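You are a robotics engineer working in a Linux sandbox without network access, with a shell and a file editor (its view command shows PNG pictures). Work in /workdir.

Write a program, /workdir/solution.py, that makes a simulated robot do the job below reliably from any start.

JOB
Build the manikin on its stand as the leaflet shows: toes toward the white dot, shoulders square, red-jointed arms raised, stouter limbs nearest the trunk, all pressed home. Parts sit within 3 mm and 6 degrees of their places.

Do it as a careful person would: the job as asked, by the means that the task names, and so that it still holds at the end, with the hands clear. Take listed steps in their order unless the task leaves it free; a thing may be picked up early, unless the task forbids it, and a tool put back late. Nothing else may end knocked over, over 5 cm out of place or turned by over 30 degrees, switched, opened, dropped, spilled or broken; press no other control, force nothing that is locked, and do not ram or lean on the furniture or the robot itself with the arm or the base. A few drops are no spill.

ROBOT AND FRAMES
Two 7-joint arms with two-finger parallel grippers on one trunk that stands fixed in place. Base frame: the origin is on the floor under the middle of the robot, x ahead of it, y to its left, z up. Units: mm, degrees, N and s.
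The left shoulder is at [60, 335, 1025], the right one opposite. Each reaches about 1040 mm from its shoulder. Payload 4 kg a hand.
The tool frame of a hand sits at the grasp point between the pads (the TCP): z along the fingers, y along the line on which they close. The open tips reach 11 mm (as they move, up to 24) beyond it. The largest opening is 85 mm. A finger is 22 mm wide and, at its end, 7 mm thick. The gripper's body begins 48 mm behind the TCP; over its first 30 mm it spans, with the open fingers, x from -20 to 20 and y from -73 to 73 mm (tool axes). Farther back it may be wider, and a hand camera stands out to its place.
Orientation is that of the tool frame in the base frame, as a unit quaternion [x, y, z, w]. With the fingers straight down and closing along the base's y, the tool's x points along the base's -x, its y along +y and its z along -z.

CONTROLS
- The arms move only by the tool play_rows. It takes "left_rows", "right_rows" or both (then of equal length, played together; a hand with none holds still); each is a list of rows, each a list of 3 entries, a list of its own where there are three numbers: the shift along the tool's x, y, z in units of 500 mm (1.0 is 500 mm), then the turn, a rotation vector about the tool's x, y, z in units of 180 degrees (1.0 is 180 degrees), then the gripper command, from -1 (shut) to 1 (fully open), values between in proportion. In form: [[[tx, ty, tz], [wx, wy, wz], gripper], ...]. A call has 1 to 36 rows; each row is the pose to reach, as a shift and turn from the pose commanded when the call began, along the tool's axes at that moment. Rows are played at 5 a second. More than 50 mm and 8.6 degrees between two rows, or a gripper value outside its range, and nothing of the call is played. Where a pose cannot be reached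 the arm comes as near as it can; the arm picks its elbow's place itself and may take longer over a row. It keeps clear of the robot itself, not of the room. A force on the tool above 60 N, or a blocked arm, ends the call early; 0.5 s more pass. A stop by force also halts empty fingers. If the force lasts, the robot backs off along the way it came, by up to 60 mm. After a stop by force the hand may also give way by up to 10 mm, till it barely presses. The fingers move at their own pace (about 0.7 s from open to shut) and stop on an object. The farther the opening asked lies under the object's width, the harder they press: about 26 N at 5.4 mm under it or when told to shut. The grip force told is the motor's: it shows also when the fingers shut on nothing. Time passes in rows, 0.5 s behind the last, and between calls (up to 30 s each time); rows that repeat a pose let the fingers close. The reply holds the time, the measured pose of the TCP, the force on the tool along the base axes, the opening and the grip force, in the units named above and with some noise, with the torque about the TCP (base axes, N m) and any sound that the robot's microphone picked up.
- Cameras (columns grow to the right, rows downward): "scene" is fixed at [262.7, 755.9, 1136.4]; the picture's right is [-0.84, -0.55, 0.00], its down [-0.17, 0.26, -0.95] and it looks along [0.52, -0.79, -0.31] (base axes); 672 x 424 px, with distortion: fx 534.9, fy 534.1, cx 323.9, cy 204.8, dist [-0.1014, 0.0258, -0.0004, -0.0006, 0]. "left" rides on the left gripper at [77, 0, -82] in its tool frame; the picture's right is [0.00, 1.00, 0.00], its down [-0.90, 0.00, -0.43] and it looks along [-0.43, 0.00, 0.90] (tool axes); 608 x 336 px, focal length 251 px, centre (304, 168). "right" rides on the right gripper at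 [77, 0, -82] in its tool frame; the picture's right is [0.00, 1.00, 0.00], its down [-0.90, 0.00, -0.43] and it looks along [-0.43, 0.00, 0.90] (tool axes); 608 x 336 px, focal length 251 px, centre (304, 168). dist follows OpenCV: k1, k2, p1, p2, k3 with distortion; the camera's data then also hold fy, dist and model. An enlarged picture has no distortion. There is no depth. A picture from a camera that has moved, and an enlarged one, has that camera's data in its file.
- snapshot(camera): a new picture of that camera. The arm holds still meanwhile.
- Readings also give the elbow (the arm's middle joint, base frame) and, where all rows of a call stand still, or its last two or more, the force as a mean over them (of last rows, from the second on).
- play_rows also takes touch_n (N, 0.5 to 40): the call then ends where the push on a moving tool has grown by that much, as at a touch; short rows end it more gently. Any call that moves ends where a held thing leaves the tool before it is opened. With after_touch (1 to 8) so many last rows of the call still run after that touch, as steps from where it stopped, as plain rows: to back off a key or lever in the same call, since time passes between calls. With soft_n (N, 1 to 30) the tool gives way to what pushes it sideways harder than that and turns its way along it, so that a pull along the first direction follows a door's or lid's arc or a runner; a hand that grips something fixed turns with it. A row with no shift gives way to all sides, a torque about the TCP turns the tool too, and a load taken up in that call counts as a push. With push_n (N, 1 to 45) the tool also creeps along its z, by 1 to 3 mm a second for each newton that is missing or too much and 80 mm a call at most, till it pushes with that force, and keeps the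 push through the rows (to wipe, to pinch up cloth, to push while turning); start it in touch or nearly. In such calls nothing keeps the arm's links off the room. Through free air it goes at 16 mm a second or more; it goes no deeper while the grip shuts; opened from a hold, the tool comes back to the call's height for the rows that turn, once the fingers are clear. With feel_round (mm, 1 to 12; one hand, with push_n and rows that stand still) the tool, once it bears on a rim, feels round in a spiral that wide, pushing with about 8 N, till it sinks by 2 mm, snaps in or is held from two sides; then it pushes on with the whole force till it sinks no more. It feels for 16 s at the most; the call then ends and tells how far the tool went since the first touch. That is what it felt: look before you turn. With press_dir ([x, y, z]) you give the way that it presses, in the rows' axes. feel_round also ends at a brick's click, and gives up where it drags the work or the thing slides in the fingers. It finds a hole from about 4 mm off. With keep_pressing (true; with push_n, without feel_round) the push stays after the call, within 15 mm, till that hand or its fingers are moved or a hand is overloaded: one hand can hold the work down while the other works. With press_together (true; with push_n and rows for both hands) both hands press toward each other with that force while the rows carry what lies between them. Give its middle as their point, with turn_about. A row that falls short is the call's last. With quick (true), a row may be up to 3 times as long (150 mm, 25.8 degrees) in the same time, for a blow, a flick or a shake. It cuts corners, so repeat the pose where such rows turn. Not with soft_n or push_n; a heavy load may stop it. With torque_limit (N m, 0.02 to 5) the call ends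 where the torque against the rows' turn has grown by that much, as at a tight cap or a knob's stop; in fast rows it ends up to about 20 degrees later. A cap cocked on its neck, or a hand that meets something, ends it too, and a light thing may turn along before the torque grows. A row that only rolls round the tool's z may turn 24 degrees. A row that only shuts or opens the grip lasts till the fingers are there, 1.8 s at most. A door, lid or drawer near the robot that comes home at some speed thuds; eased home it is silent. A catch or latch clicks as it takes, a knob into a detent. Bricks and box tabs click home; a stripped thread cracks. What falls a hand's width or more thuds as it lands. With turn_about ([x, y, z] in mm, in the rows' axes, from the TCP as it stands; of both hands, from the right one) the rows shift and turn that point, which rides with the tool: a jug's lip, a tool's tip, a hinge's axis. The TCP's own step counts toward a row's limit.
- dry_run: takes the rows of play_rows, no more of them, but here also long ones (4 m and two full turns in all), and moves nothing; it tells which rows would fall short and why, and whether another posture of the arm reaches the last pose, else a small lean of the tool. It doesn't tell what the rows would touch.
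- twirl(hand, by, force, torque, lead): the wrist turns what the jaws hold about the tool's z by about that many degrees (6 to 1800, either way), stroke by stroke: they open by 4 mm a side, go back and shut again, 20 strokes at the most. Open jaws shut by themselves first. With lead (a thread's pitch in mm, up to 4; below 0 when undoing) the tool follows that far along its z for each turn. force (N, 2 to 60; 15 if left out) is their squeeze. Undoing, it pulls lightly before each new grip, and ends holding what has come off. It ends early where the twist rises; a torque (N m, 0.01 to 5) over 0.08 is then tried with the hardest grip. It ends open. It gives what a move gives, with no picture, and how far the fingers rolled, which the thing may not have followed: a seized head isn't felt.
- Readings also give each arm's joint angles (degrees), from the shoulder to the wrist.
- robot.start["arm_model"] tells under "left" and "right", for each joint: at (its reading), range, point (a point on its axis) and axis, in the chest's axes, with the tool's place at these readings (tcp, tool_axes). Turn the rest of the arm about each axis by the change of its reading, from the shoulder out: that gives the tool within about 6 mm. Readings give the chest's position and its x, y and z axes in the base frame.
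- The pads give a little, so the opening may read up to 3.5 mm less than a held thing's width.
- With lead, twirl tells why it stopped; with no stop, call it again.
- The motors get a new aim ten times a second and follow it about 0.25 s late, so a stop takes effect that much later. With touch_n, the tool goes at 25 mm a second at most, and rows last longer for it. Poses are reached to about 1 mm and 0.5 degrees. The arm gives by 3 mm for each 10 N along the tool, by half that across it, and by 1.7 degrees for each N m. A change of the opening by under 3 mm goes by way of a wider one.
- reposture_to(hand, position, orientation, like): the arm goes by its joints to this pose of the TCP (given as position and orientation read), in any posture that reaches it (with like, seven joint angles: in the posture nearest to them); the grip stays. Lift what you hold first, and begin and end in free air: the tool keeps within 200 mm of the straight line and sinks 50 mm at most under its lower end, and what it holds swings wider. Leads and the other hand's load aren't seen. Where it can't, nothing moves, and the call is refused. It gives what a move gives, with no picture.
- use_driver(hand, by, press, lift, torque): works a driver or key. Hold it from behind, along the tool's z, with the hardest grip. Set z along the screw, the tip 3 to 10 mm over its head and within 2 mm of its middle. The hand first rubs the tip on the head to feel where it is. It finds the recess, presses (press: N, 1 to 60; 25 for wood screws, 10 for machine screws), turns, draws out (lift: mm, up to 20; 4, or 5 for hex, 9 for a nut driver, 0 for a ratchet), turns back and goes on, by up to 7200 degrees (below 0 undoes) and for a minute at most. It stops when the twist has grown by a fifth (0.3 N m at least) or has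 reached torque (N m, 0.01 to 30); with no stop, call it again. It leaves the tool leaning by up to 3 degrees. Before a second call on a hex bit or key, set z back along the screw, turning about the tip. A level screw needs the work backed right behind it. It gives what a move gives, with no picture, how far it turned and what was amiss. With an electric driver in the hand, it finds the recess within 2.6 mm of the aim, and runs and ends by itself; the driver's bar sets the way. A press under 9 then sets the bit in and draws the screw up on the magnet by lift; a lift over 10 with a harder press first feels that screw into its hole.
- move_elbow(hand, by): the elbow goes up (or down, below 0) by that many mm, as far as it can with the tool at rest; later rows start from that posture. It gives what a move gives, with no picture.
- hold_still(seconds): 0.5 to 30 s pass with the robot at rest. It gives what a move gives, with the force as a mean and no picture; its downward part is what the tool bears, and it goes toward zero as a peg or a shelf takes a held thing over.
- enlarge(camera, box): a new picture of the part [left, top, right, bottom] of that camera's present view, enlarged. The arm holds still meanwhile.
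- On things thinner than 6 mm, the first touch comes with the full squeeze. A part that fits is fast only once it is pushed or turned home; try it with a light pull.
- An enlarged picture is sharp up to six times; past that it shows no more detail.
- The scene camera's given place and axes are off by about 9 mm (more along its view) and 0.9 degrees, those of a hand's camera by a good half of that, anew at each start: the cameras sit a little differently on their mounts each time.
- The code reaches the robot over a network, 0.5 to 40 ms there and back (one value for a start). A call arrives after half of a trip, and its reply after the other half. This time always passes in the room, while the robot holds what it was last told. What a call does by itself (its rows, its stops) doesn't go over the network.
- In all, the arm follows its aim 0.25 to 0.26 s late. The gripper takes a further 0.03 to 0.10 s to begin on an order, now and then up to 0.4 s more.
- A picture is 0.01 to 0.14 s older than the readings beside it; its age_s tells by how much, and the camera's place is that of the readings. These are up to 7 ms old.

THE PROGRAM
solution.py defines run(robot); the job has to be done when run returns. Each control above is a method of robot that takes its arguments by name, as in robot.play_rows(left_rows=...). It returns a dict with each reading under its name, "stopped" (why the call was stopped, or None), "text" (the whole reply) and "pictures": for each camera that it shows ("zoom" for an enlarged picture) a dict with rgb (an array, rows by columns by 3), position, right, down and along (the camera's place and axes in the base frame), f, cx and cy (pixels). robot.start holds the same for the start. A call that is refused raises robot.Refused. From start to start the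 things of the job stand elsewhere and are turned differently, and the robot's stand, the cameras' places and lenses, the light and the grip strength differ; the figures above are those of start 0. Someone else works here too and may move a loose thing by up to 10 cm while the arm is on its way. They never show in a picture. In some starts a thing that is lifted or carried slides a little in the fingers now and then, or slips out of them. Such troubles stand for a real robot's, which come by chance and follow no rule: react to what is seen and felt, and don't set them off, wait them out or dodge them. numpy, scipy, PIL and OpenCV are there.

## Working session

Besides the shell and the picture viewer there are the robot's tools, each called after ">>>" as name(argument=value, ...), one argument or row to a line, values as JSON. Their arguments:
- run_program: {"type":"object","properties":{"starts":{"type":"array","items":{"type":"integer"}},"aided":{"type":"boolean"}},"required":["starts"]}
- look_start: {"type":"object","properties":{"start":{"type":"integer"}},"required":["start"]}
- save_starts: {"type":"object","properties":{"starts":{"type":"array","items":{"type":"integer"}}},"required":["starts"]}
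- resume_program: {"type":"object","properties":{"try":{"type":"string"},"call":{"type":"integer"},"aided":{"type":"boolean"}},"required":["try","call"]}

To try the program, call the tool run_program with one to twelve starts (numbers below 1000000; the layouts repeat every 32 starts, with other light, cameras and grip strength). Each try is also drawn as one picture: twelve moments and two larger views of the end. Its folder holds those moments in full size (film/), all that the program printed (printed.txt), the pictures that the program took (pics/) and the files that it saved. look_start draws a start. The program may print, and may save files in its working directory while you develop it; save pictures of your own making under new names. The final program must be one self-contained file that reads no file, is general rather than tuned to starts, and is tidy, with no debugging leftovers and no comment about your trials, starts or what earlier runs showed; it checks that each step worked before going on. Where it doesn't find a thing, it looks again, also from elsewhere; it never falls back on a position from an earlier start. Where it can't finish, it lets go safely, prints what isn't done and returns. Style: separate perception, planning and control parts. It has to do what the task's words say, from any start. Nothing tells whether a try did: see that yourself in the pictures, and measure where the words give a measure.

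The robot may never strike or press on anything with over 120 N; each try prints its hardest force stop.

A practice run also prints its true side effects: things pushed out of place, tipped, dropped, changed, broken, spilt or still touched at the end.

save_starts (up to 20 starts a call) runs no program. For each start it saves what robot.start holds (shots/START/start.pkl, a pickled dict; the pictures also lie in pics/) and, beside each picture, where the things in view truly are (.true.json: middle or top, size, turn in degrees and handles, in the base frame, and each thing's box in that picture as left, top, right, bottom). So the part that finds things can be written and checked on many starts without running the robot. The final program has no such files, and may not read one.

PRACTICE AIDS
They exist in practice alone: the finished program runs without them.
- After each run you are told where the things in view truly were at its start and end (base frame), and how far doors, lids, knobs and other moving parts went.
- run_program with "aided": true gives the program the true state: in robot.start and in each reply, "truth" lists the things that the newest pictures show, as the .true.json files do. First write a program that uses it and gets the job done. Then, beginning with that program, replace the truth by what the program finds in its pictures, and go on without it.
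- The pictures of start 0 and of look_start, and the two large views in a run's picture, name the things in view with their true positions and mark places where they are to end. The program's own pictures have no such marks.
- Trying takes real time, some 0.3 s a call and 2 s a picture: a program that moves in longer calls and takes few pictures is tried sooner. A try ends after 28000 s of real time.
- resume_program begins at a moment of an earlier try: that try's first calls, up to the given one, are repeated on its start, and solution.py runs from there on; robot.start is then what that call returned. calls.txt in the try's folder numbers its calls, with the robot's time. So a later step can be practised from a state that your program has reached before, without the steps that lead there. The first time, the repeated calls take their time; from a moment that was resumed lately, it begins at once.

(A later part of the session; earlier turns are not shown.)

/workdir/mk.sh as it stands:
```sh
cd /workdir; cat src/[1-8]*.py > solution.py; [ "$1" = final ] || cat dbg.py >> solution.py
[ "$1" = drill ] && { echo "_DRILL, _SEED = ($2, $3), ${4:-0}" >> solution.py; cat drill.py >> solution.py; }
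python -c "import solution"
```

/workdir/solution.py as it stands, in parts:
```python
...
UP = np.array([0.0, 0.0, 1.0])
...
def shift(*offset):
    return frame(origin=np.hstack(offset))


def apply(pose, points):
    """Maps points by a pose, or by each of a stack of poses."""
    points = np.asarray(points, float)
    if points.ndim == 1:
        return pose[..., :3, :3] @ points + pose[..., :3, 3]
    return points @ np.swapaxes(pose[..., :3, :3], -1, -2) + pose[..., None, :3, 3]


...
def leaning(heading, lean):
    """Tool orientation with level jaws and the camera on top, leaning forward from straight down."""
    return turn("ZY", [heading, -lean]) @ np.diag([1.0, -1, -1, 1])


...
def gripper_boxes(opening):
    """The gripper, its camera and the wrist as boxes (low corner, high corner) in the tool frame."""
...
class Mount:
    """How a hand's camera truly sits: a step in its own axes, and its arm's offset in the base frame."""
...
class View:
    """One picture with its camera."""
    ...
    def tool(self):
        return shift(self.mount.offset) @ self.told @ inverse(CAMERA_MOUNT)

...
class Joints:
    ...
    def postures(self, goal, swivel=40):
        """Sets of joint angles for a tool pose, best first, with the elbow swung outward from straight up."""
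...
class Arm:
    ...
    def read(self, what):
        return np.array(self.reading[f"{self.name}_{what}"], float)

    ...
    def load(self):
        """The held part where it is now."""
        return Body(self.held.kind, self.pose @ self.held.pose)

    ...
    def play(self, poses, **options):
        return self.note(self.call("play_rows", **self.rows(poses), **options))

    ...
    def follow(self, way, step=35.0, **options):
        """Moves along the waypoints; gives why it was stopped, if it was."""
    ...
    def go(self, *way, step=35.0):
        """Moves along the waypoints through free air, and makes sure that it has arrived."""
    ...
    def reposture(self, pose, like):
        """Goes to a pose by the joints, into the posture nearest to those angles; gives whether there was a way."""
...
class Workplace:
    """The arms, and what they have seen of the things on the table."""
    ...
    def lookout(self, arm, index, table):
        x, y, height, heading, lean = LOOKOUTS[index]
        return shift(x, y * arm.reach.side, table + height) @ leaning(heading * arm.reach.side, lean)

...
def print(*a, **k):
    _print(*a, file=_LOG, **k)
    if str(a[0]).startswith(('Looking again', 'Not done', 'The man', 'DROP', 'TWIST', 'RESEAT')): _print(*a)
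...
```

>>> run_program(
  starts=[0,1,12,13,14,15,16,17,18,19],
  aided=true,
)

```text
start 0: the program ran to its end; ended at 1052 s after 1091 calls; force stops 0; side effects: none; picture: runs/030_start0/film.png
truly, at the start (base frame, mm): manikin stand middle [765.0, -31.0, 753.0], turned -111.0 degrees; manikin hip block middle [745.0, 263.0, 764.0], turned -82.0 degrees; manikin foot middle [665.0, 202.0, 759.0], turned -82.0 degrees; manikin shin middle [757.0, 174.0, 775.0], turned -82.0 degrees; manikin thigh middle [733.0, 353.0, 779.0], turned -82.0 degrees; manikin foot middle [692.0, -207.0, 759.0], turned -95.0 degrees; manikin shin middle [778.0, -224.0, 775.0], turned -95.0 degrees; manikin thigh middle [762.0, -404.0, 779.0], turned -95.0 degrees; manikin waist ball middle [659.0, 302.0, 760.0], turned -82.0 degrees; manikin chest middle [770.0, -314.0, 772.0], turned -95.0 degrees; manikin head middle [686.0, -357.0, 767.0], turned -95.0 degrees; manikin upper arm middle [679.0, 154.0, 771.0], turned -82.0 degrees; manikin forearm middle [652.0, 352.0, 768.0], turned -82.0 degrees; manikin hand middle [665.0, 253.0, 762.0], turned -82.0 degrees; manikin upper arm middle [691.0, -307.0, 771.0], turned -95.0 degrees; manikin forearm middle [682.0, -407.0, 768.0], turned -95.0 degrees
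truly, at the end (base frame, mm): manikin stand middle [767.0, -27.0, 753.0], turned -127.0 degrees; manikin hip block middle [745.0, 263.0, 764.0], turned -82.0 degrees; manikin foot middle [774.0, -16.0, 769.0], turned -127.0 degrees; manikin shin middle [779.0, -20.0, 797.0], turned -91.0 degrees; manikin thigh middle [733.0, 342.0, 779.0], turned -60.0 degrees; manikin foot middle [758.0, -37.0, 769.0], turned -117.0 degrees; manikin shin middle [764.0, -40.0, 797.0], turned -53.0 degrees; manikin thigh middle [764.0, -40.0, 846.0], turned -64.0 degrees; manikin waist ball middle [659.0, 302.0, 760.0], turned -82.0 degrees; manikin chest middle [770.0, -314.0, 772.0], turned -95.0 degrees; manikin head middle [686.0, -357.0, 767.0], turned -95.0 degrees; manikin upper arm middle [679.0, 154.0, 771.0], turned -82.0 degrees; manikin forearm middle [652.0, 352.0, 768.0], turned -82.0 degrees; manikin hand middle [665.0, 253.0, 762.0], turned -82.0 degrees; manikin upper arm middle [691.0, -307.0, 771.0], turned -95.0 degrees; manikin forearm middle [682.0, -406.0, 768.0], turned -95.0 degrees
TWIST foot 10
RESEAT foot 10.6 False
Looking again: the figure is not where it was.
RESEAT foot -8.1 False
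DROP shin [ 777. -224.  797.]
Looking again: the shin was let fall.
RESEAT foot 10.0 False
DROP thigh [715. 254. 823.]
Looking again: the thigh was let fall.
RESEAT foot 8.8 False
Looking again: no thigh is to be seen.
Looking again: no thigh is to be seen.
Looking again: no thigh is to be seen.
Looking again: no thigh is to be seen.
Looking again: no thigh is to be seen.
Looking again: no thigh is to be seen.
Looking again: no thigh is to be seen.
Not done: one thigh is not mounted; one hip block is not mounted; one waist ball is not mounted; one chest is not mounted; one head is not mounted; one upper arm is not mounted; one upper arm is not mounted; one forearm is not mounted; one forearm is not mounted; one hand is not mounted; one hand is not mounted; one foot is not square and home.

start 1: the program ran to its end; ended at 1155 s after 1061 calls; force stops 0; side effects: none; picture: runs/030_start1/film.png
truly, at the start (base frame, mm): manikin stand middle [755.0, -56.0, 753.0], turned -92.0 degrees; manikin hip block middle [756.0, 286.0, 764.0], turned -81.0 degrees; manikin foot middle [678.0, 222.0, 759.0], turned -81.0 degrees; manikin shin middle [771.0, 197.0, 775.0], turned -81.0 degrees; manikin thigh middle [742.0, 375.0, 779.0], turned -81.0 degrees; manikin foot middle [671.0, -203.0, 759.0], turned -93.0 degrees; manikin shin middle [757.0, -217.0, 775.0], turned -93.0 degrees; manikin thigh middle [748.0, -397.0, 779.0], turned -93.0 degrees; manikin waist ball middle [669.0, 322.0, 760.0], turned -81.0 degrees; manikin chest middle [753.0, -307.0, 772.0], turned -93.0 degrees; manikin head middle [670.0, -353.0, 767.0], turned -93.0 degrees; manikin upper arm middle [693.0, 174.0, 771.0], turned -81.0 degrees; manikin forearm middle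 [661.0, 372.0, 768.0], turned -81.0 degrees; manikin hand middle [677.0, 273.0, 762.0], turned -81.0 degrees; manikin upper arm middle [673.0, -303.0, 771.0], turned -93.0 degrees; manikin forearm middle [668.0, -403.0, 768.0], turned -93.0 degrees
truly, at the end (base frame, mm): manikin stand middle [758.0, -61.0, 753.0], turned -60.0 degrees; manikin hip block middle [763.0, -58.0, 876.0], turned -60.0 degrees; manikin foot middle [750.0, -50.0, 769.0], turned -69.0 degrees; manikin shin middle [756.0, -47.0, 797.0], turned -111.0 degrees; manikin thigh middle [756.0, -47.0, 846.0], turned -138.0 degrees; manikin foot middle [762.0, -70.0, 769.0], turned -77.0 degrees; manikin shin middle [769.0, -69.0, 797.0], turned -70.0 degrees; manikin thigh middle [769.0, -69.0, 846.0], turned -51.0 degrees; manikin waist ball middle [763.0, -58.0, 894.0], turned -115.0 degrees; manikin chest middle [655.0, -140.0, 752.0], turned 90.0 degrees; manikin head middle [669.0, -353.0, 767.0], turned -93.0 degrees; manikin upper arm middle [693.0, 174.0, 771.0], turned -81.0 degrees; manikin forearm middle [662.0, 372.0, 768.0], turned -81.0 degrees; manikin upper arm middle [665.0, -307.0, 771.0], turned -98.0 degrees; manikin forearm middle [667.0, -403.0, 768.0], turned -93.0 degrees; manikin hand middle [675.0, -253.0, 762.0], turned -93.0 degrees
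TWIST foot -9
RESEAT foot -9.2 False
TWIST foot -10
RESEAT foot -9.9 False
Looking again: the figure is not where it was.
RESEAT foot -10.7 False
RESEAT foot -17.3 False
RESEAT foot -17.3 False
Looking again: the figure is not where it was.
RESEAT foot -9.1 False
RESEAT hip block -0.1 True
RESEAT hip block 7.7 False
RESEAT hip block 7.0 False
DROP chest [ 661. -102.  960.]
Looking again: the chest was let fall.
Looking again: the figure is not where it was.
Looking again: the figure is not where it was.
Looking again: the chest was put down to be taken anew.
Looking again: the chest slipped out of the fingers.
DROP chest [ 678. -129.  961.]
Looking again: the chest was let fall.
Looking again: the figure is not where it was.
Not done: one chest is not mounted; one head is not mounted; one upper arm is not mounted; one upper arm is not mounted; one forearm is not mounted; one forearm is not mounted; one hand is not mounted; one hand is not mounted; one foot is not square and home; one foot is not square and home.

start 12: the program ran to its end; ended at 1666 s after 1534 calls; force stops 0; side effects: none; picture: runs/030_start12/film.png
truly, at the start (base frame, mm): manikin stand middle [735.0, -44.0, 753.0], turned -87.0 degrees; manikin hip block middle [758.0, 288.0, 764.0], turned -85.0 degrees; manikin foot middle [676.0, 231.0, 759.0], turned -85.0 degrees; manikin shin middle [766.0, 199.0, 775.0], turned -85.0 degrees; manikin thigh middle [751.0, 378.0, 779.0], turned -85.0 degrees; manikin foot middle [681.0, -173.0, 759.0], turned -101.0 degrees; manikin shin middle [765.0, -199.0, 775.0], turned -101.0 degrees; manikin thigh middle [732.0, -376.0, 779.0], turned -101.0 degrees; manikin waist ball middle [674.0, 331.0, 760.0], turned -85.0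 degrees; manikin chest middle [748.0, -287.0, 772.0], turned -101.0 degrees; manikin head middle [660.0, -321.0, 767.0], turned -101.0 degrees; manikin upper arm middle [687.0, 182.0, 771.0], turned -85.0 degrees; manikin forearm middle [670.0, 381.0, 768.0], turned -85.0 degrees; manikin hand middle [679.0, 282.0, 762.0], turned -85.0 degrees; manikin upper arm middle [670.0, -272.0, 771.0], turned -101.0 degrees; manikin forearm middle [651.0, -371.0, 768.0], turned -101.0 degrees
truly, at the end (base frame, mm): manikin stand middle [741.0, -44.0, 753.0], turned -124.0 degrees; manikin hip block middle [747.0, -47.0, 876.0], turned -124.0 degrees; manikin foot middle [747.0, -33.0, 769.0], turned -123.0 degrees; manikin shin middle [753.0, -37.0, 797.0], turned -99.0 degrees; manikin thigh middle [753.0, -37.0, 846.0], turned -98.0 degrees; manikin foot middle [733.0, -55.0, 769.0], turned -111.0 degrees; manikin shin middle [740.0, -58.0, 797.0], turned -170.0 degrees; manikin thigh middle [739.0, -58.0, 846.0], turned -44.0 degrees; manikin waist ball middle [747.0, -47.0, 894.0], turned -119.0 degrees; manikin chest middle [747.0, -47.0, 921.0], turned -116.0 degrees; manikin head middle [747.0, -47.0, 954.0], turned -63.0 degrees; manikin forearm middle [758.0, -24.0, 988.0], turned -108.0 degrees; manikin hand middle [735.0, -71.0, 1013.0], turned -126.0 degrees; manikin upper arm middle [735.0, -71.0, 954.0], turned 95.0 degrees; manikin forearm middle [735.0, -71.0, 988.0], turned -64.0 degrees; manikin hand middle [891.0, -32.0, 744.0], turned -64.0 degrees
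TWIST foot -9
DROP foot [708. -54. 778.]
Looking again: the foot was let fall.
TWIST foot 13
RESEAT foot 13.0 False
DROP shin [ 638. -100.  835.]
Looking again: the shin was let fall.
RESEAT foot 13.1 False
Looking again: the figure is not where it was.
RESEAT foot 13.0 False
Looking again: the figure is not where it was.
TWIST chest 8
RESEAT chest 7.6 False
RESEAT chest 5.8 False
RESEAT chest 6.6 False
DROP upper arm [758. -25. 958.]
Looking again: the upper arm was let fall.
RESEAT upper arm 0.0 True
DROP upper arm [ 671. -162.  996.]
Looking again: the upper arm was let fall.
TWIST hand 13
DROP hand [ 759.  -25. 1025.]
Looking again: the hand was let fall.
Looking again: no hand can be taken.
Looking again: no hand can be taken.
Looking again: no hand can be taken.
Looking again: no hand can be taken.
Looking again: no hand can be taken.
Looking again: no hand can be taken.
Not done: one hand is not mounted; one foot is not square and home; one chest is not square and home.

start 13: the program ran to its end; ended at 1409 s after 1342 calls; force stops 0; side effects: none; picture: runs/030_start13/film.png
truly, at the start (base frame, mm): manikin stand middle [774.0, 20.0, 753.0], turned -88.0 degrees; manikin hip block middle [764.0, 294.0, 764.0], turned -88.0 degrees; manikin foot middle [678.0, 242.0, 759.0], turned -88.0 degrees; manikin shin middle [766.0, 204.0, 775.0], turned -88.0 degrees; manikin thigh middle [761.0, 384.0, 779.0], turned -88.0 degrees; manikin foot middle [691.0, -174.0, 759.0], turned -110.0 degrees; manikin shin middle [770.0, -213.0, 775.0], turned -110.0 degrees; manikin thigh middle [710.0, -383.0, 779.0], turned -110.0 degrees; manikin waist ball middle [682.0, 342.0, 760.0], turned -88.0 degrees; manikin chest middle [740.0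, -298.0, 772.0], turned -110.0 degrees; manikin head middle [647.0, -318.0, 767.0], turned -110.0 degrees; manikin upper arm middle [687.0, 192.0, 771.0], turned -88.0 degrees; manikin forearm middle [681.0, 392.0, 768.0], turned -88.0 degrees; manikin hand middle [684.0, 292.0, 762.0], turned -88.0 degrees; manikin upper arm middle [664.0, -271.0, 771.0], turned -110.0 degrees; manikin forearm middle [631.0, -365.0, 768.0], turned -110.0 degrees
truly, at the end (base frame, mm): manikin stand middle [774.0, 20.0, 753.0], turned -89.0 degrees; manikin hip block middle [780.0, 20.0, 876.0], turned -86.0 degrees; manikin foot middle [772.0, 33.0, 769.0], turned -100.0 degrees; manikin shin middle [779.0, 32.0, 797.0], turned -147.0 degrees; manikin thigh middle [779.0, 32.0, 846.0], turned -91.0 degrees; manikin foot middle [773.0, 7.0, 769.0], turned -88.0 degrees; manikin shin middle [780.0, 7.0, 797.0], turned -98.0 degrees; manikin thigh middle [780.0, 7.0, 846.0], turned 84.0 degrees; manikin waist ball middle [780.0, 20.0, 894.0], turned -123.0 degrees; manikin chest middle [780.0, 20.0, 921.0], turned -92.0 degrees; manikin head middle [780.0, 20.0, 955.0], turned -51.0 degrees; manikin upper arm middle [780.0, 47.0, 954.0], turned -145.0 degrees; manikin forearm middle [780.0, 47.0, 988.0], turned -106.0 degrees; manikin hand middle [780.0, 47.0, 1013.0], turned -89.0 degrees; manikin upper arm middle [779.0, -6.0, 954.0], turned -58.0 degrees; manikin forearm middle [779.0, -6.0, 988.0], turned -87.0 degrees
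TWIST foot -11
RESEAT foot -11.4 False
RESEAT foot -11.4 False
RESEAT foot -11.4 False
DROP thigh [756.  -4. 852.]
Looking again: the thigh was let fall.
Looking again: the figure is not where it was.
Looking again: the figure is not where it was.
Looking again: the right arm does not reach its pose.
TWIST chest -12
RESEAT chest -5.6 False
RESEAT hand -4.2 False
TWIST hand 13
DROP hand [ 779.   -7. 1026.]
Looking again: the hand was let fall.
Looking again: no hand can be taken.
RESEAT chest -3.5 False
Looking again: no hand can be taken.
Looking again: no hand can be taken.
Looking again: no hand can be taken.
Looking again: no hand can be taken.
Looking again: no hand can be taken.
Looking again: no hand can be taken.
Looking again: no hand can be taken.
Not done: one hand is not mounted; one foot is not square and home.

start 14: the program ran to its end; ended at 975 s after 853 calls; force stops 0; side effects: none; picture: runs/030_start14/film.png
truly, at the start (base frame, mm): manikin stand middle [731.0, -47.0, 753.0], turned -97.0 degrees; manikin hip block middle [740.0, 280.0, 764.0], turned -75.0 degrees; manikin foot middle [669.0, 209.0, 759.0], turned -75.0 degrees; manikin shin middle [763.0, 193.0, 775.0], turned -75.0 degrees; manikin thigh middle [716.0, 367.0, 779.0], turned -75.0 degrees; manikin foot middle [648.0, -206.0, 759.0], turned -77.0 degrees; manikin shin middle [736.0, -197.0, 775.0], turned -77.0 degrees; manikin thigh middle [775.0, -372.0, 779.0], turned -77.0 degrees; manikin waist ball middle [649.0, 307.0, 760.0], turned -75.0 degrees; manikin chest middle [755.0, -285.0, 772.0], turned -77.0 degrees; manikin head middle [688.0, -351.0, 767.0], turned -77.0 degrees; manikin upper arm middle [689.0, 162.0, 771.0], turned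 -75.0 degrees; manikin forearm middle [636.0, 355.0, 768.0], turned -75.0 degrees; manikin hand middle [662.0, 259.0, 762.0], turned -75.0 degrees; manikin upper arm middle [677.0, -302.0, 771.0], turned -77.0 degrees; manikin forearm middle [699.0, -400.0, 768.0], turned -77.0 degrees
truly, at the end (base frame, mm): manikin stand middle [746.0, -48.0, 753.0], turned -124.0 degrees; manikin hip block middle [740.0, 280.0, 764.0], turned -75.0 degrees; manikin foot middle [753.0, -36.0, 769.0], turned -134.0 degrees; manikin shin middle [744.0, -62.0, 797.0], turned -106.0 degrees; manikin thigh middle [716.0, 367.0, 779.0], turned -75.0 degrees; manikin foot middle [738.0, -60.0, 769.0], turned -109.0 degrees; manikin shin middle [728.0, -159.0, 747.0], turned -72.0 degrees; manikin thigh middle [775.0, -372.0, 779.0], turned -77.0 degrees; manikin waist ball middle [649.0, 307.0, 760.0], turned -75.0 degrees; manikin chest middle [755.0, -284.0, 772.0], turned -77.0 degrees; manikin head middle [688.0, -351.0, 767.0], turned -77.0 degrees; manikin upper arm middle [689.0, 162.0, 771.0], turned -75.0 degrees; manikin forearm middle [636.0, 355.0, 768.0], turned -75.0 degrees; manikin hand middle [662.0, 259.0, 762.0], turned -75.0 degrees; manikin upper arm middle [677.0, -302.0, 771.0], turned -77.0 degrees; manikin forearm middle [699.0, -400.0, 768.0], turned -77.0 degrees
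TWIST foot 13
DROP foot [728. -60. 773.]
Looking again: the foot was let fall.
TWIST foot -10
RESEAT foot -10.1 False
Looking again: no foot is to be seen.
RESEAT foot -9.7 False
RESEAT foot 15.1 True
DROP shin [717. -73. 805.]
Looking again: the shin was let fall.
RESEAT foot -9.8 False
RESEAT foot 15.4 False
Looking again: no shin is to be seen.
RESEAT foot 14.0 False
Looking again: no shin can be taken.
Looking again: no shin can be taken.
Looking again: no shin can be taken.
Looking again: no shin can be taken.
Looking again: no shin can be taken.
Looking again: no shin can be taken.
Looking again: no shin can be taken.
Not done: one shin is not mounted; one thigh is not mounted; one thigh is not mounted; one hip block is not mounted; one waist ball is not mounted; one chest is not mounted; one head is not mounted; one upper arm is not mounted; one upper arm is not mounted; one forearm is not mounted; one forearm is not mounted; one hand is not mounted; one hand is not mounted; one foot is not square and home; one foot is not square and home.

start 15: the program ran to its end; ended at 1087 s after 1122 calls; force stops 0; side effects: none; picture: runs/030_start15/film.png
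truly, at the start (base frame, mm): manikin stand middle [744.0, -53.0, 753.0], turned -113.0 degrees; manikin hip block middle [756.0, 267.0, 764.0], turned -97.0 degrees; manikin foot middle [663.0, 228.0, 759.0], turned -97.0 degrees; manikin shin middle [745.0, 177.0, 775.0], turned -97.0 degrees; manikin thigh middle [767.0, 356.0, 779.0], turned -97.0 degrees; manikin foot middle [688.0, -198.0, 759.0], turned -94.0 degrees; manikin shin middle [774.0, -215.0, 775.0], turned -94.0 degrees; manikin thigh middle [760.0, -395.0, 779.0], turned -94.0 degrees; manikin waist ball middle [683.0, 326.0, 760.0], turned -97.0 degrees; manikin chest middle [767.0, -305.0, 772.0], turned -94.0 degrees; manikin head middle [683.0, -348.0, 767.0], turned -94.0 degrees; manikin upper arm middle [664.0, 177.0, 771.0], turned -97.0 degrees; manikin forearm middle [689.0, 376.0, 768.0], turned -97.0 degrees; manikin hand middle [676.0, 277.0, 762.0], turned -97.0 degrees; manikin upper arm middle [687.0, -299.0, 771.0], turned -94.0 degrees; manikin forearm middle [679.0, -398.0, 768.0], turned -94.0 degrees
truly, at the end (base frame, mm): manikin stand middle [740.0, -53.0, 753.0], turned -100.0 degrees; manikin hip block middle [756.0, 267.0, 764.0], turned -97.0 degrees; manikin foot middle [736.0, -64.0, 769.0], turned -106.0 degrees; manikin shin middle [748.0, -42.0, 797.0], turned -111.0 degrees; manikin thigh middle [748.0, -42.0, 846.0], turned -122.0 degrees; manikin foot middle [741.0, -40.0, 769.0], turned -104.0 degrees; manikin shin middle [743.0, -66.0, 797.0], turned -39.0 degrees; manikin thigh middle [696.0, -185.0, 778.0], turned -16.0 degrees; manikin waist ball middle [683.0, 326.0, 760.0], turned -97.0 degrees; manikin chest middle [767.0, -305.0, 772.0],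 turned -94.0 degrees; manikin head middle [683.0, -348.0, 767.0], turned -94.0 degrees; manikin upper arm middle [664.0, 177.0, 771.0], turned -97.0 degrees; manikin forearm middle [689.0, 376.0, 768.0], turned -97.0 degrees; manikin hand middle [676.0, 277.0, 762.0], turned -97.0 degrees; manikin upper arm middle [687.0, -299.0, 771.0], turned -94.0 degrees; manikin forearm middle [679.0, -398.0, 768.0], turned -94.0 degrees
DROP foot [ 688. -198.  780.]
Looking again: the foot was let fall.
TWIST foot -8
RESEAT foot -6.6 False
DROP thigh [ 682. -157.  882.]
Looking again: the thigh was let fall.
RESEAT foot -5.9 False
Looking again: no thigh is to be seen.
RESEAT foot -6.3 False
RESEAT foot -3.8 False
RESEAT foot -3.8 False
RESEAT foot -3.8 False
Looking again: no thigh is to be seen.
Looking again: no thigh is to be seen.
Looking again: no thigh is to be seen.
Looking again: no thigh is to be seen.
Looking again: no thigh is to be seen.
Looking again: no thigh is to be seen.
Looking again: no thigh is to be seen.
Not done: one thigh is not mounted; one hip block is not mounted; one waist ball is not mounted; one chest is not mounted; one head is not mounted; one upper arm is not mounted; one upper arm is not mounted; one forearm is not mounted; one forearm is not mounted; one hand is not mounted; one hand is not mounted; one foot is not square and home; one foot is not square and home.

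start 16: the program ran to its end; ended at 901 s after 894 calls; force stops 0; side effects: none; picture: runs/030_start16/film.png
truly, at the start (base frame, mm): manikin stand middle [754.0, 17.0, 753.0], turned -124.0 degrees; manikin hip block middle [759.0, 282.0, 764.0], turned -100.0 degrees; manikin foot middle [664.0, 248.0, 759.0], turned -100.0 degrees; manikin shin middle [743.0, 193.0, 775.0], turned -100.0 degrees; manikin thigh middle [775.0, 370.0, 779.0], turned -100.0 degrees; manikin foot middle [682.0, -193.0, 759.0], turned -94.0 degrees; manikin shin middle [768.0, -209.0, 775.0], turned -94.0 degrees; manikin thigh middle [757.0, -389.0, 779.0], turned -94.0 degrees; manikin waist ball middle [689.0, 345.0, 760.0], turned -100.0 degrees; manikin chest middle [763.0, -299.0, 772.0], turned -94.0 degrees; manikin head middle [680.0, -344.0, 767.0], turned -94.0 degrees; manikin upper arm middle [663.0, 198.0, 771.0], turned -100.0 degrees; manikin forearm middle [698.0, 394.0, 768.0], turned -100.0 degrees; manikin hand middle [680.0, 296.0, 762.0], turned -100.0 degrees; manikin upper arm middle [683.0, -294.0, 771.0], turned -94.0 degrees; manikin forearm middle [677.0, -393.0, 768.0], turned -94.0 degrees
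truly, at the end (base frame, mm): manikin stand middle [754.0, 17.0, 753.0], turned -124.0 degrees; manikin hip block middle [759.0, 14.0, 876.0], turned -124.0 degrees; manikin foot middle [760.0, 28.0, 769.0], turned -124.0 degrees; manikin shin middle [752.0, 3.0, 797.0], turned -172.0 degrees; manikin thigh middle [766.0, 24.0, 846.0], turned -125.0 degrees; manikin foot middle [746.0, 7.0, 769.0], turned -124.0 degrees; manikin shin middle [766.0, 24.0, 797.0], turned -78.0 degrees; manikin thigh middle [752.0, 3.0, 846.0], turned -37.0 degrees; manikin waist ball middle [758.0, 14.0, 896.0], turned -141.0 degrees; manikin chest middle [763.0, -299.0, 772.0], turned -94.0 degrees; manikin head middle [680.0, -344.0, 767.0], turned -94.0 degrees; manikin upper arm middle [663.0, 198.0, 771.0], turned -100.0 degrees; manikin forearm middle [698.0, 394.0, 768.0], turned -100.0 degrees; manikin hand middle [680.0, 296.0, 762.0], turned -100.0 degrees; manikin upper arm middle [683.0, -294.0, 771.0], turned -94.0 degrees; manikin forearm middle [677.0, -394.0, 768.0], turned -94.0 degrees
DROP shin [742.  36. 806.]
Looking again: the shin was let fall.
DROP waist ball [759.  12. 901.]
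Looking again: the waist ball was let fall.
Looking again: no waist ball is to be seen.
Looking again: no waist ball is to be seen.
Looking again: no waist ball is to be seen.
Looking again: no waist ball is to be seen.
Looking again: no waist ball is to be seen.
Looking again: no waist ball is to be seen.
Not done: one waist ball is not mounted; one chest is not mounted; one head is not mounted; one upper arm is not mounted; one upper arm is not mounted; one forearm is not mounted; one forearm is not mounted; one hand is not mounted; one hand is not mounted.

start 17: the program ran to its end; ended at 936 s after 944 calls; force stops 0; side effects: none; picture: runs/030_start17/film.png
truly, at the start (base frame, mm): manikin stand middle [748.0, -10.0, 753.0], turned -107.0 degrees; manikin hip block middle [763.0, 283.0, 764.0], turned -87.0 degrees; manikin foot middle [679.0, 229.0, 759.0], turned -87.0 degrees; manikin shin middle [768.0, 193.0, 775.0], turned -87.0 degrees; manikin thigh middle [759.0, 373.0, 779.0], turned -87.0 degrees; manikin foot middle [690.0, -213.0, 759.0], turned -91.0 degrees; manikin shin middle [778.0, -224.0, 775.0], turned -91.0 degrees; manikin thigh middle [775.0, -404.0, 779.0], turned -91.0 degrees; manikin waist ball middle [681.0, 329.0, 760.0], turned -87.0 degrees; manikin chest middle [776.0, -314.0, 772.0], turned -91.0 degrees; manikin head middle [696.0, -363.0, 767.0], turned -91.0 degrees; manikin upper arm middle [688.0, 179.0, 771.0], turned -87.0 degrees; manikin forearm middle [679.0, 379.0, 768.0], turned -87.0 degrees; manikin hand middle [683.0, 279.0, 762.0], turned -87.0 degrees; manikin upper arm middle [696.0, -313.0, 771.0], turned -91.0 degrees; manikin forearm middle [695.0, -413.0, 768.0],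 turned -91.0 degrees
truly, at the end (base frame, mm): manikin stand middle [779.0, 30.0, 753.0], turned -145.0 degrees; manikin hip block middle [763.0, 283.0, 764.0], turned -87.0 degrees; manikin foot middle [788.0, 37.0, 769.0], turned -136.0 degrees; manikin shin middle [793.0, 32.0, 797.0], turned -134.0 degrees; manikin thigh middle [759.0, 373.0, 779.0], turned -87.0 degrees; manikin foot middle [767.0, 22.0, 769.0], turned -133.0 degrees; manikin shin middle [764.0, 49.0, 767.0], turned 165.0 degrees; manikin thigh middle [775.0, -405.0, 779.0], turned -91.0 degrees; manikin waist ball middle [681.0, 329.0, 760.0], turned -87.0 degrees; manikin chest middle [776.0, -315.0, 772.0], turned -91.0 degrees; manikin head middle [696.0, -363.0, 767.0], turned -91.0 degrees; manikin upper arm middle [688.0, 179.0, 771.0], turned -87.0 degrees; manikin forearm middle [679.0, 379.0, 768.0], turned -87.0 degrees; manikin hand middle [683.0, 279.0, 762.0], turned -87.0 degrees; manikin upper arm middle [696.0, -313.0, 771.0], turned -91.0 degrees; manikin forearm middle [695.0, -413.0, 768.0], turned -91.0 degrees
TWIST foot 14
RESEAT foot 12.0 False
RESEAT foot 7.0 False
RESEAT foot 4.0 False
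DROP shin [749. -20. 802.]
Looking again: the shin was let fall.
RESEAT foot 10.6 False
Looking again: the right arm does not reach its pose.
RESEAT foot 10.7 False
RESEAT foot -7.9 False
Looking again: no shin is to be seen.
Looking again: no shin is to be seen.
Looking again: no shin is to be seen.
Looking again: no shin is to be seen.
Looking again: no shin is to be seen.
Looking again: no shin is to be seen.
Looking again: no shin is to be seen.
Not done: one shin is not mounted; one thigh is not mounted; one thigh is not mounted; one hip block is not mounted; one waist ball is not mounted; one chest is not mounted; one head is not mounted; one upper arm is not mounted; one upper arm is not mounted; one forearm is not mounted; one forearm is not mounted; one hand is not mounted; one hand is not mounted; one foot is not square and home; one foot is not square and home.

start 18: the program ran to its end; ended at 1375 s after 1258 calls; force stops 0; side effects: none; picture: runs/030_start18/film.png
truly, at the start (base frame, mm): manikin stand middle [756.0, -4.0, 753.0], turned -85.0 degrees; manikin hip block middle [754.0, 283.0, 764.0], turned -83.0 degrees; manikin foot middle [673.0, 223.0, 759.0], turned -83.0 degrees; manikin shin middle [764.0, 193.0, 775.0], turned -83.0 degrees; manikin thigh middle [743.0, 372.0, 779.0], turned -83.0 degrees; manikin foot middle [672.0, -204.0, 759.0], turned -96.0 degrees; manikin shin middle [758.0, -223.0, 775.0], turned -96.0 degrees; manikin thigh middle [740.0, -402.0, 779.0], turned -96.0 degrees; manikin waist ball middle [669.0, 323.0, 760.0], turned -83.0 degrees; manikin chest middle [749.0, -312.0, 772.0], turned -96.0 degrees; manikin head middle [664.0, -354.0, 767.0], turned -96.0 degrees; manikin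 upper arm middle [686.0, 174.0, 771.0], turned -83.0 degrees; manikin forearm middle [663.0, 373.0, 768.0], turned -83.0 degrees; manikin hand middle [674.0, 274.0, 762.0], turned -83.0 degrees; manikin upper arm middle [669.0, -305.0, 771.0], turned -96.0 degrees; manikin forearm middle [660.0, -404.0, 768.0], turned -96.0 degrees
truly, at the end (base frame, mm): manikin stand middle [744.0, -2.0, 753.0], turned -102.0 degrees; manikin hip block middle [750.0, -3.0, 876.0], turned -102.0 degrees; manikin foot middle [745.0, 9.0, 769.0], turned -87.0 degrees; manikin shin middle [748.0, -15.0, 797.0], turned -85.0 degrees; manikin thigh middle [753.0, 10.0, 846.0], turned -104.0 degrees; manikin foot middle [741.0, -12.0, 769.0], turned -112.0 degrees; manikin shin middle [753.0, 10.0, 797.0], turned -98.0 degrees; manikin thigh middle [748.0, -15.0, 846.0], turned -70.0 degrees; manikin waist ball middle [645.0, 298.0, 760.0], turned -67.0 degrees; manikin chest middle [749.0, -313.0, 772.0], turned -96.0 degrees; manikin head middle [665.0, -355.0, 767.0], turned -96.0 degrees; manikin upper arm middle [686.0, 174.0, 771.0], turned -83.0 degrees; manikin forearm middle [663.0, 373.0, 768.0], turned -83.0 degrees; manikin hand middle [674.0, 274.0, 762.0], turned -83.0 degrees; manikin upper arm middle [669.0, -305.0, 771.0], turned -96.0 degrees; manikin forearm middle [660.0, -404.0, 768.0], turned -96.0 degrees
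DROP foot [754.   8. 778.]
Looking again: the foot was let fall.
Looking again: the foot is not where it was.
TWIST foot -10
RESEAT foot -9.8 False
Looking again: the right arm does not reach its pose.
RESEAT foot -9.8 False
RESEAT foot 14.0 True
Looking again: the figure is not where it was.
RESEAT foot -9.7 False
RESEAT foot 13.6 False
Looking again: the right arm finds no posture for its way.
RESEAT foot 14.3 False
Looking again: the figure is not where it was.
DROP thigh [748. -14. 852.]
Looking again: the thigh was let fall.
DROP hip block [642.  22. 924.]
Looking again: the hip block was let fall.
DROP hip block [751.  -3. 892.]
Looking again: the hip block was let fall.
DROP waist ball [661. 209. 844.]
Looking again: the waist ball was let fall.
Looking again: the left arm does not reach its pose.
Looking again: the waist ball is not where it was.
Looking again: the waist ball is not where it was.
Looking again: the waist ball is not where it was.
Looking again: the waist ball is not where it was.
Looking again: the waist ball is not where it was.
Not done: one waist ball is not mounted; one chest is not mounted; one head is not mounted; one upper arm is not mounted; one upper arm is not mounted; one forearm is not mounted; one forearm is not mounted; one hand is not mounted; one hand is not mounted; one foot is not square and home; one foot is not square and home.

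start 19: the program ran to its end; ended at 1748 s after 1380 calls; force stops 3, the hardest at 72 N; side effects: none; picture: runs/030_start19/film.png
truly, at the start (base frame, mm): manikin stand middle [760.0, -1.0, 753.0], turned -116.0 degrees; manikin hip block middle [743.0, 284.0, 764.0], turned -89.0 degrees; manikin foot middle [656.0, 233.0, 759.0], turned -89.0 degrees; manikin shin middle [744.0, 194.0, 775.0], turned -89.0 degrees; manikin thigh middle [742.0, 374.0, 779.0], turned -89.0 degrees; manikin foot middle [673.0, -211.0, 759.0], turned -84.0 degrees; manikin shin middle [761.0, -211.0, 775.0], turned -84.0 degrees; manikin thigh middle [781.0, -390.0, 779.0], turned -84.0 degrees; manikin waist ball middle [662.0, 333.0, 760.0], turned -89.0 degrees; manikin chest middle [771.0, -301.0, 772.0], turned -84.0 degrees; manikin head middle [697.0, -359.0, 767.0], turned -84.0 degrees; manikin upper arm middle [664.0, 183.0, 771.0], turned -89.0 degrees; manikin forearm middle [661.0, 383.0, 768.0], turned -89.0 degrees; manikin hand middle [663.0, 283.0, 762.0], turned -89.0 degrees; manikin upper arm middle [691.0, -310.0, 771.0], turned -84.0 degrees; manikin forearm middle [703.0, -409.0, 768.0], turned -84.0 degrees
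truly, at the end (base frame, mm): manikin stand middle [754.0, -1.0, 753.0], turned -90.0 degrees; manikin hip block middle [760.0, -1.0, 876.0], turned -88.0 degrees; manikin foot middle [753.0, 12.0, 769.0], turned -90.0 degrees; manikin shin middle [760.0, 12.0, 797.0], turned -69.0 degrees; manikin thigh middle [760.0, 12.0, 846.0], turned -108.0 degrees; manikin foot middle [753.0, -12.0, 769.0], turned -99.0 degrees; manikin shin middle [760.0, -13.0, 797.0], turned -25.0 degrees; manikin thigh middle [760.0, -13.0, 846.0], turned -107.0 degrees; manikin waist ball middle [760.0, -1.0, 894.0], turned -148.0 degrees; manikin chest middle [760.0, -1.0, 921.0], turned -89.0 degrees; manikin head middle [760.0, -1.0, 955.0], turned -52.0 degrees; manikin upper arm middle [760.0, 25.0, 954.0], turned -147.0 degrees; manikin forearm middle [760.0, 25.0, 988.0], turned -96.0 degrees; manikin hand middle [760.0, 25.0, 1013.0], turned -89.0 degrees; manikin upper arm middle [761.0, -28.0, 954.0], turned 45.0 degrees; manikin forearm middle [761.0, -28.0, 988.0], turned -53.0 degrees
TWIST foot -10
DROP foot [732.   5. 777.]
Looking again: the foot was let fall.
Looking again: the right arm does not reach its pose.
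Looking again: the left arm was stopped in row 3 (left hand): the force on the tool passed its limit at 60 N (the readings are from after the stop); the commanded pose is now the measured one.
Looking again: the right arm was stopped in row 3 (right hand): the force on the tool passed its limit at 62 N (the readings are from after the stop); the commanded pose is now the measured one.
Looking again: the left arm was stopped in row 2 (left hand): the force on the tool passed its limit at 72 N (the readings are from after the stop); the commanded pose is now the measured one.
Looking again: the foot was laid out for a better grasp.
Looking again: the foot was laid out for a better grasp.
TWIST foot -10
RESEAT foot -9.2 False
Looking again: the figure is not where it was.
RESEAT foot -9.1 False
DROP thigh [ 738. -222.  881.]
Looking again: the thigh was let fall.
RESEAT foot -8.8 False
Looking again: the figure is not where it was.
DROP hip block [572. 235. 897.]
Looking again: the hip block was let fall.
DROP upper arm [751. -54. 963.]
Looking again: the upper arm was let fall.
TWIST hand 13
RESEAT hand 12.4 False
RESEAT hand 13.8 False
RESEAT hand 11.8 False
Not done: one foot is not square and home; one hand is not square and home.
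```

```bash
cd /workdir; awk '/^DROP foot/{f=1} f' runs/030_start19/log.txt | grep -v "  id \|DEV\|STATE" | head -62 | cut -c1-260
```

```text
DROP foot [732.   5. 777.]
Looking again: the foot was let fall.
  fit5 <genexpr> stand [-0.57  0.16 -0.   -0.   -0.    0.11] 0.82 [(260, 77), (262, 87)] at [764.83  -3.79 757.25] tilt 0.0
  fit6 examine foot [ 0.03 -0.49  2.93 -0.01  0.01  0.63] 0.03 [(159, 3), (135, 2)] at [759.48 -15.48 762.18] tilt 0.0
  fit7 examine foot [ -0.83   0.29  -3.92   0.01  -0.01 -34.84] 0.05 [(89, 5), (81, 3)] at [766.43   4.57 755.33] tilt 0.0
  SURVEY wanted {} lying [('foot', array([678.,  24., 749.]), 151)]
  TRUTH foot {((680.0, 22.0, 746.0), 80.0), ((656.0, 233.0, 759.0), -89.0)}
PLAN foot left at [657. 233. 755.] az 1 -26 lean 45 45 w 14.1 cost 1.9 2.6
  fit8 see_part foot [-0.07  0.18  0.02  0.    0.    0.05] 1.00 [(152, 100)] at [664.25 232.93 748.29] tilt 0.0
  fit9 see_part foot [-0.22 -0.02  0.05 -0.    0.    0.04] 1.00 [(145, 100)] at [664.03 232.92 748.34] tilt 0.0
  fingers left 0 13.1 36.9 [ 0.03 -0.06  0.08] [ -18.   64.  -50.  117.  136.   57. -124.] 176.4
  fit10 see_bearers stand [ 0.33  0.27 -0.02 -0.    0.   -0.  ] 0.90 [(221, 90)] at [765.16  -3.53 757.23] tilt 0.0
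  fit11 see_bearers stand [-0.   -0.36  0.07 -0.   -0.   -0.  ] 0.92 [(75, 92)] at [765.16  -3.89 757.32] tilt 0.0
  fit12 register stand [ 0.33  1.32 -0.73 -0.    0.   -0.  ] 0.89 [(138, 89)] at [765.49  -2.57 756.52] tilt 0.0
  fit13 see_held foot [ 0.16  0.93  0.62  2.31 -0.06  0.46] 0.93 [(53, 84), (81, 98)] at [745.76  20.13 772.29] tilt 2.4
  above [-0.88  0.04  9.8 ]
   >> left 194.2 _p2  ['heard: snap']
     [-0.98 -0.26  1.3 ] [-0.5 -0.5  2.4] 13.1 1
  fingers left 16.6 16.4 0.1 [-0.19 -0.26  0.37] [  2.  67. -44.  83. 116.  30. -85.] 196.7
  fit14 examine foot [-0.29  0.32  1.05 -0.02  0.07 -0.42] 0.89 [(144, 92), (183, 86)] at [770.26   7.65 758.3 ] tilt 0.1
PLAN none
RELAY foot right at [678.  24. 749.] to [ 639. -160.  750.] az -10 180 lean 74 16 cost 9.4
  fit15 see_part foot [ 0.15 -0.96 -0.24  0.09  0.43  0.91] 1.00 [(126, 100)] at [681.45  22.14 757.86] tilt 151.3
  fit16 see_part foot [ 0.26 -0.04 -0.1  -0.34 -0.63 -0.3 ] 1.00 [(127, 100)] at [681.6   22.14 757.8 ] tilt 150.6
Looking again: the right arm does not reach its pose.
  fit17 <genexpr> stand [-0.27  0.89 -0.    0.   -0.    0.08] 0.81 [(315, 83), (308, 77)] at [764.9   -2.99 757.25] tilt 0.0
  fit18 examine foot [  0.4   -0.61  -5.47   0.02   0.02 -11.76] 0.04 [(94, 0), (79, 8)] at [759.11 -16.14 753.78] tilt 0.0
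  fit19 examine foot [ 0.21 -0.17  0.63 -0.    0.26  0.21] 0.93 [(149, 94), (137, 90)] at [770.49   8.14 757.85] tilt 0.3
  SURVEY wanted {} lying [('foot', array([678.,  24., 749.]), 151)]
  TRUTH foot {((764.0, 11.0, 769.0), -116.0), ((680.0, 22.0, 746.0), 80.0)}
PLAN none
RELAY foot left at [678.  24. 749.] to [649. 100. 750.] az -10 180 lean 74 16 cost 10.2
  cannot left [ -49.   52.  -69.  143.  147.   53. -118.] 2 left hand would fall short: row 1 (row 1: joint 4 at its end (1 is at the shoulder); short by 219.0 mm and 18.0 degrees; another posture of the arm reaches the last pose)
  reposture left [-35.  40. -48. 102. 112.  14. -88.] [  13.   81.  -35.  108.  163.   89. -148.]
   -> True
  fit20 see_part foot [ 1.33 -1.46  0.17  0.57  0.39  0.79] 1.00 [(127, 100)] at [682.47  21.9  758.26] tilt 151.1
  fit21 see_part foot [-0.26 -0.38  0.08 -0.28 -0.94 -0.15] 1.00 [(127, 100)] at [682.06  21.56 758.39] tilt 150.2
   >> left 335.3 _p2 stopped in row 3 (left hand): the force on the tool passed its limit a []
Looking again: the left arm was stopped in row 3 (left hand): the force on the tool passed its limit at 60 N (the readings are from after the stop); the commanded pose is now the measured one.
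  fit22 <genexpr> stand [ 0.02 -0.14 -0.   -0.   -0.   -0.3 ] 0.84 [(315, 75), (308, 91)] at [764.91  -3.16 757.25] tilt 0.0
  fit23 examine foot [  0.28  -0.43  -5.81   0.02   0.   -13.32] 0.06 [(93, 2), (80, 11)] at [758.81 -16.25 753.45] tilt 0.0
  fit24 examine foot [-0.06  0.    0.6  -0.02  0.32  0.44] 0.95 [(151, 97), (137, 93)] at [770.3    8.13 757.82] tilt 0.3
  SURVEY wanted {} lying [('foot', array([678.,  24., 749.]), 150)]
  TRUTH foot {((764.0, 11.0, 769.0), -116.0), ((680.0, 22.0, 746.0), 80.0)}
PLAN none
RELAY foot right at [678.  24. 749.] to [ 639. -160.  750.] az -10 180 lean 75 16 cost 15.5
  fit25 see_part foot [ 0.32 -1.02 -0.2   0.43  0.92  0.36] 1.00 [(126, 100)] at [681.43  21.95 757.89] tilt 151.2
  fit26 see_part foot [ 0.25  0.02 -0.09 -0.24 -0.84 -0.13] 1.00 [(127, 100)] at [681.54  22.   757.86] tilt 150.4
   >> right 419.8 _p2 stopped in row 3 (right hand): the force on the tool passed its limit  []
Looking again: the right arm was stopped in row 3 (right hand): the force on the tool passed its limit at 62 N (the readings are from after the stop); the commanded pose is now the measured one.
  fit27 <genexpr> stand [-0.07 -0.2  -0.   -0.    0.    0.13] 0.88 [(315, 82), (308, 93)] at [764.84  -3.35 757.25] tilt 0.0
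  fit28 examine foot [  0.7   -0.68  -5.14   0.02   0.03 -13.65] 0.03 [(93, 0), (82, 6)] at [759.17 -16.74 754.11] tilt 0.0
  fit29 examine foot [ 0.14  0.24  0.52 -0.09  0.27  0.15] 0.95 [(150, 98), (138, 92)] at [770.4    8.16 757.75] tilt 0.3
  SURVEY wanted {} lying [('foot', array([678.,  23., 749.]), 151)]
  TRUTH foot {((764.0, 11.0, 769.0), -116.0), ((680.0, 22.0, 746.0), 80.0)}
PLAN none
RELAY foot left at [678.  23. 749.] to [639. 100. 750.] az -10 180 lean 74 16 cost 15.8
  fit30 see_part foot [ 0.82 -0.85  0.03  0.54  0.67  0.79] 1.00 [(127, 100)] at [681.91  21.92 758.13] tilt 151.3
  fit31 see_part foot [ 0.33 -0.47  0.01  0.02 -1.18  0.17] 1.00 [(127, 100)] at [682.05  21.45 758.2 ] tilt 150.1
   >> left 506.5 _p2 stopped in row 2 (left hand): the force on the tool passed its limit a []
Looking again: the left arm was stopped in row 2 (left hand): the force on the tool passed its limit at 72 N (the readings are from after the stop); the commanded pose is now the measured one.
  fit32 <genexpr> stand [-0.03  0.17 -0.   -0.    0.   -0.01] 0.88 [(315, 82), (308, 93)] at [764.82  -3.18 757.25] tilt 0.0
```

```bash
cd /workdir && ls runs/030_start19 runs/030_start19/film | grep -v "^fit\|^state" | tr '\n' ' '; grep -n "33[0-9]\.[0-9] s\|41[7-9]\.[0-9] s" runs/030_start19/calls.txt | cut -c1-400 | head -12; sed -n 1,3p runs/030_start19/calls.txt | cut -c1-300; awk '/^DROP foot/{f=1} f' runs/030_start19/log.txt | grep -v "  id \|DEV\|STATE\|examine" | sed -n 55,85p | cut -c1-200
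```

```text
runs/030_start19: calls.txt film film.png log.txt pics printed.txt solution.py  runs/030_start19/film: 00_0s.png 01_53s.png 02_104s.png 03_149s.png 04_255s.png 05_378s.png 06_613s.png 07_850s.png 08_1049s.png 09_1224s.png 10_1506s.png 11_1748s.png 226:226 330.1 s play_rows
227:227 330.1 s enlarge
228:228 330.6 s dry_run
229:229 331.9 s play_rows
230:230 331.9 s enlarge
231:231 334.3 s play_rows
232:232 335.3 s play_rows
233:233 337.2 s play_rows
234:234 339.1 s play_rows
235:235 339.1 s dry_run
279:279 417.7 s play_rows
280:280 418.8 s play_rows
1 14.5 s reposture_to
2 28.9 s reposture_to
3 28.9 s snapshot
  TRUTH foot {((764.0, 11.0, 769.0), -116.0), ((680.0, 22.0, 746.0), 80.0)}
PLAN none
RELAY foot left at [678.  24. 749.] to [637. 100. 758.] az -16 180 lean 4 4 cost 13.3
  fit35 see_part foot [ 0.82 -0.77  0.03  0.22 -0.67  0.75] 0.93 [(132, 93)] at [681.7   22.35 758.18] tilt 150.2
  fit36 see_part foot [ 0.02 -0.26 -0.01  0.1  -0.08  0.02] 0.92 [(129, 92)] at [681.71  22.08 758.18] tilt 150.1
  fingers left 0 13.5 36.7 [0.   0.03 0.08] [ 12.  73. -49.  47.  52.  71. -39.] 592.8
   >> left 604.4 _p2 stopped in row 14 (left hand): the force on the tool changed by as muc []
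  fingers left 17.0 17.2 0.2 [0.05 0.02 0.17] [ -2.  78. -72.  58.  67.  84. 127.] 605.7
  fingers left 21.0 21.1 0.0 [ 0.2  -0.02  0.14] [ -2.  78. -72.  58.  67.  84. 127.] 606.8
Looking again: the foot was laid out for a better grasp.
  fit37 <genexpr> stand [-0.2   0.11 -0.    0.   -0.   -0.12] 0.73 [(315, 83), (308, 62)] at [764.61  -3.08 757.25] tilt 0.0
  SURVEY wanted {} lying [('foot', array([641., 100., 749.]), 150)]
  TRUTH foot {((764.0, 11.0, 769.0), -116.0), ((639.0, 99.0, 746.0), -89.0)}
PLAN none
RELAY foot right at [641. 100. 749.] to [ 630. -150.  754.] az 0 -90 lean 70 40 cost 5.3
  fit40 see_part foot [ 0.41 -0.54  0.11 -0.08  0.08  0.33] 0.95 [(126, 95)] at [638.02  99.34 758.31] tilt 149.8
  fit41 see_part foot [ 0.05 -0.21  0.05 -0.15  0.17 -0.14] 0.95 [(127, 95)] at [638.1   99.16 758.37] tilt 149.7
  fingers right 0 13.1 36.7 [-0.32  0.11  0.19] [  33.   82.  -44.   88.  137.   90. -139.] 706.7
   >> right 717.3 _p2 stopped in row 14 (right hand): the force on the tool changed by as mu []
  fingers right 16.6 16.5 0.2 [ 0.    0.09 -0.16] [ 23.  79. -42.  40.  69. 103.  38.] 718.4
  fingers right 20.6 20.4 0.1 [-0.04  0.34  0.3 ] [ 23.  79. -42.  40.  69. 103.  38.] 719.5
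Looking again: the foot was laid out for a better grasp.
  fit42 <genexpr> stand [ 0.12  0.04 -0.   -0.   -0.   -0.07] 0.79 [(315, 81), (308, 75)] at [764.73  -3.05 757.25] tilt 0.0
  SURVEY wanted {} lying []
PLAN foot right at [ 629. -158.  746.] az 89 -26 lean 45 45 w 14.4 cost 2.4 5.0
  fit45 see_part foot [ 0.09  0.06  0.01  0.    0.   -0.15] 0.99 [(150, 99)] at [ 629.46 -150.35  739.26] tilt 0.0
  fit46 see_part foot [-0.2   0.16  0.03 -0.    0.   -0.06] 1.00 [(146, 100)] at [ 629.27 -150.19  739.28] tilt 0.0
  fingers right 0 13.1 36.8 [ 0.1  -0.07  0.16] [-19.  64. -24.  80. 148. -48. -62.] 778.9
TWIST foot -10
  fit47 see_bearers stand [ 0.35 -0.52 -0.04  0.    0.    0.  ] 0.98 [(159, 98)] at [765.08  -3.56 757.21] tilt 0.0
  fit48 see_bearers stand [ 0.22  0.28  0.04  0.   -0.   -0.  ] 0.94 [(70, 94)] at [765.3   -3.29 757.29] tilt 0.0
```

```bash
cd /workdir && sh mk.sh final && cat >> solution.py <<'E'


def run(robot):
    np.set_printoptions(precision=1, suppress=True)
    w = Workplace(robot); L = w.arms['left']
    pose = w.lookout(L, 0, 740); L.reposture(pose, L.joints.postures(pose)[0])
    for opening in (25, 60):
      for lean in (45, 60, 66, 70, 74, 80, 86) if opening == 25 else (60, 70):
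        L.opening = opening
        t = shift(800, 520, 830) @ leaning(0, lean)
        L.go(t)
        b = gripper_boxes(opening); c = np.array([[x[i, 0], x[j, 1], x[k, 2]] for x in b for i in (0, 1) for j in (0, 1) for k in (0, 1)])
        low = apply(t, c)[:, 2].min()
        L.go(shift((765 - low) * UP) @ t)
        f0, t0 = L.force, L.read('ft_torque')
        st = L.follow([shift(-40 * UP) @ L.pose], step=2.5, touch_n=3)
        L.play([L.pose] * 3)
        f, tq = L.force - f0, L.read('ft_torque') - t0
        P = apply(L.pose, c); i = P[:, 2].argmin()
        print(opening, lean, bool(st), 'tcp z', L.pose[2, 3].round(1), 'model low', P[i, 2].round(1), c[i], 'F', f, 'lever x', round(-1000 * tq[1] / f[2]), 'y', round(1000 * tq[0] / f[2]), L.read('joint angles'))
        L.go(t)
E
python -c "import solution"; python - <<'E'
import json,numpy as np,sys
sys.path.insert(0,'/workdir')
from solution import *
j=json.load(open('/workdir/runs/030_start19/pics/230_zoom.json')); j['rgb']=np.zeros((4,4,3))
v=View(j,Mount()); T=v.tool@shift(0,0,45); print(T.round(2))
E
cp runs/030_start19/pics/230_zoom.png v/a.png
```

```text
Traceback (most recent call last):
  File "<stdin>", line 4, in <module>
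FileNotFoundError: [Errno 2] No such file or directory: '/workdir/runs/030_start19/pics/230_zoom.json'
cp: cannot stat 'runs/030_start19/pics/230_zoom.png': No such file or directory
```

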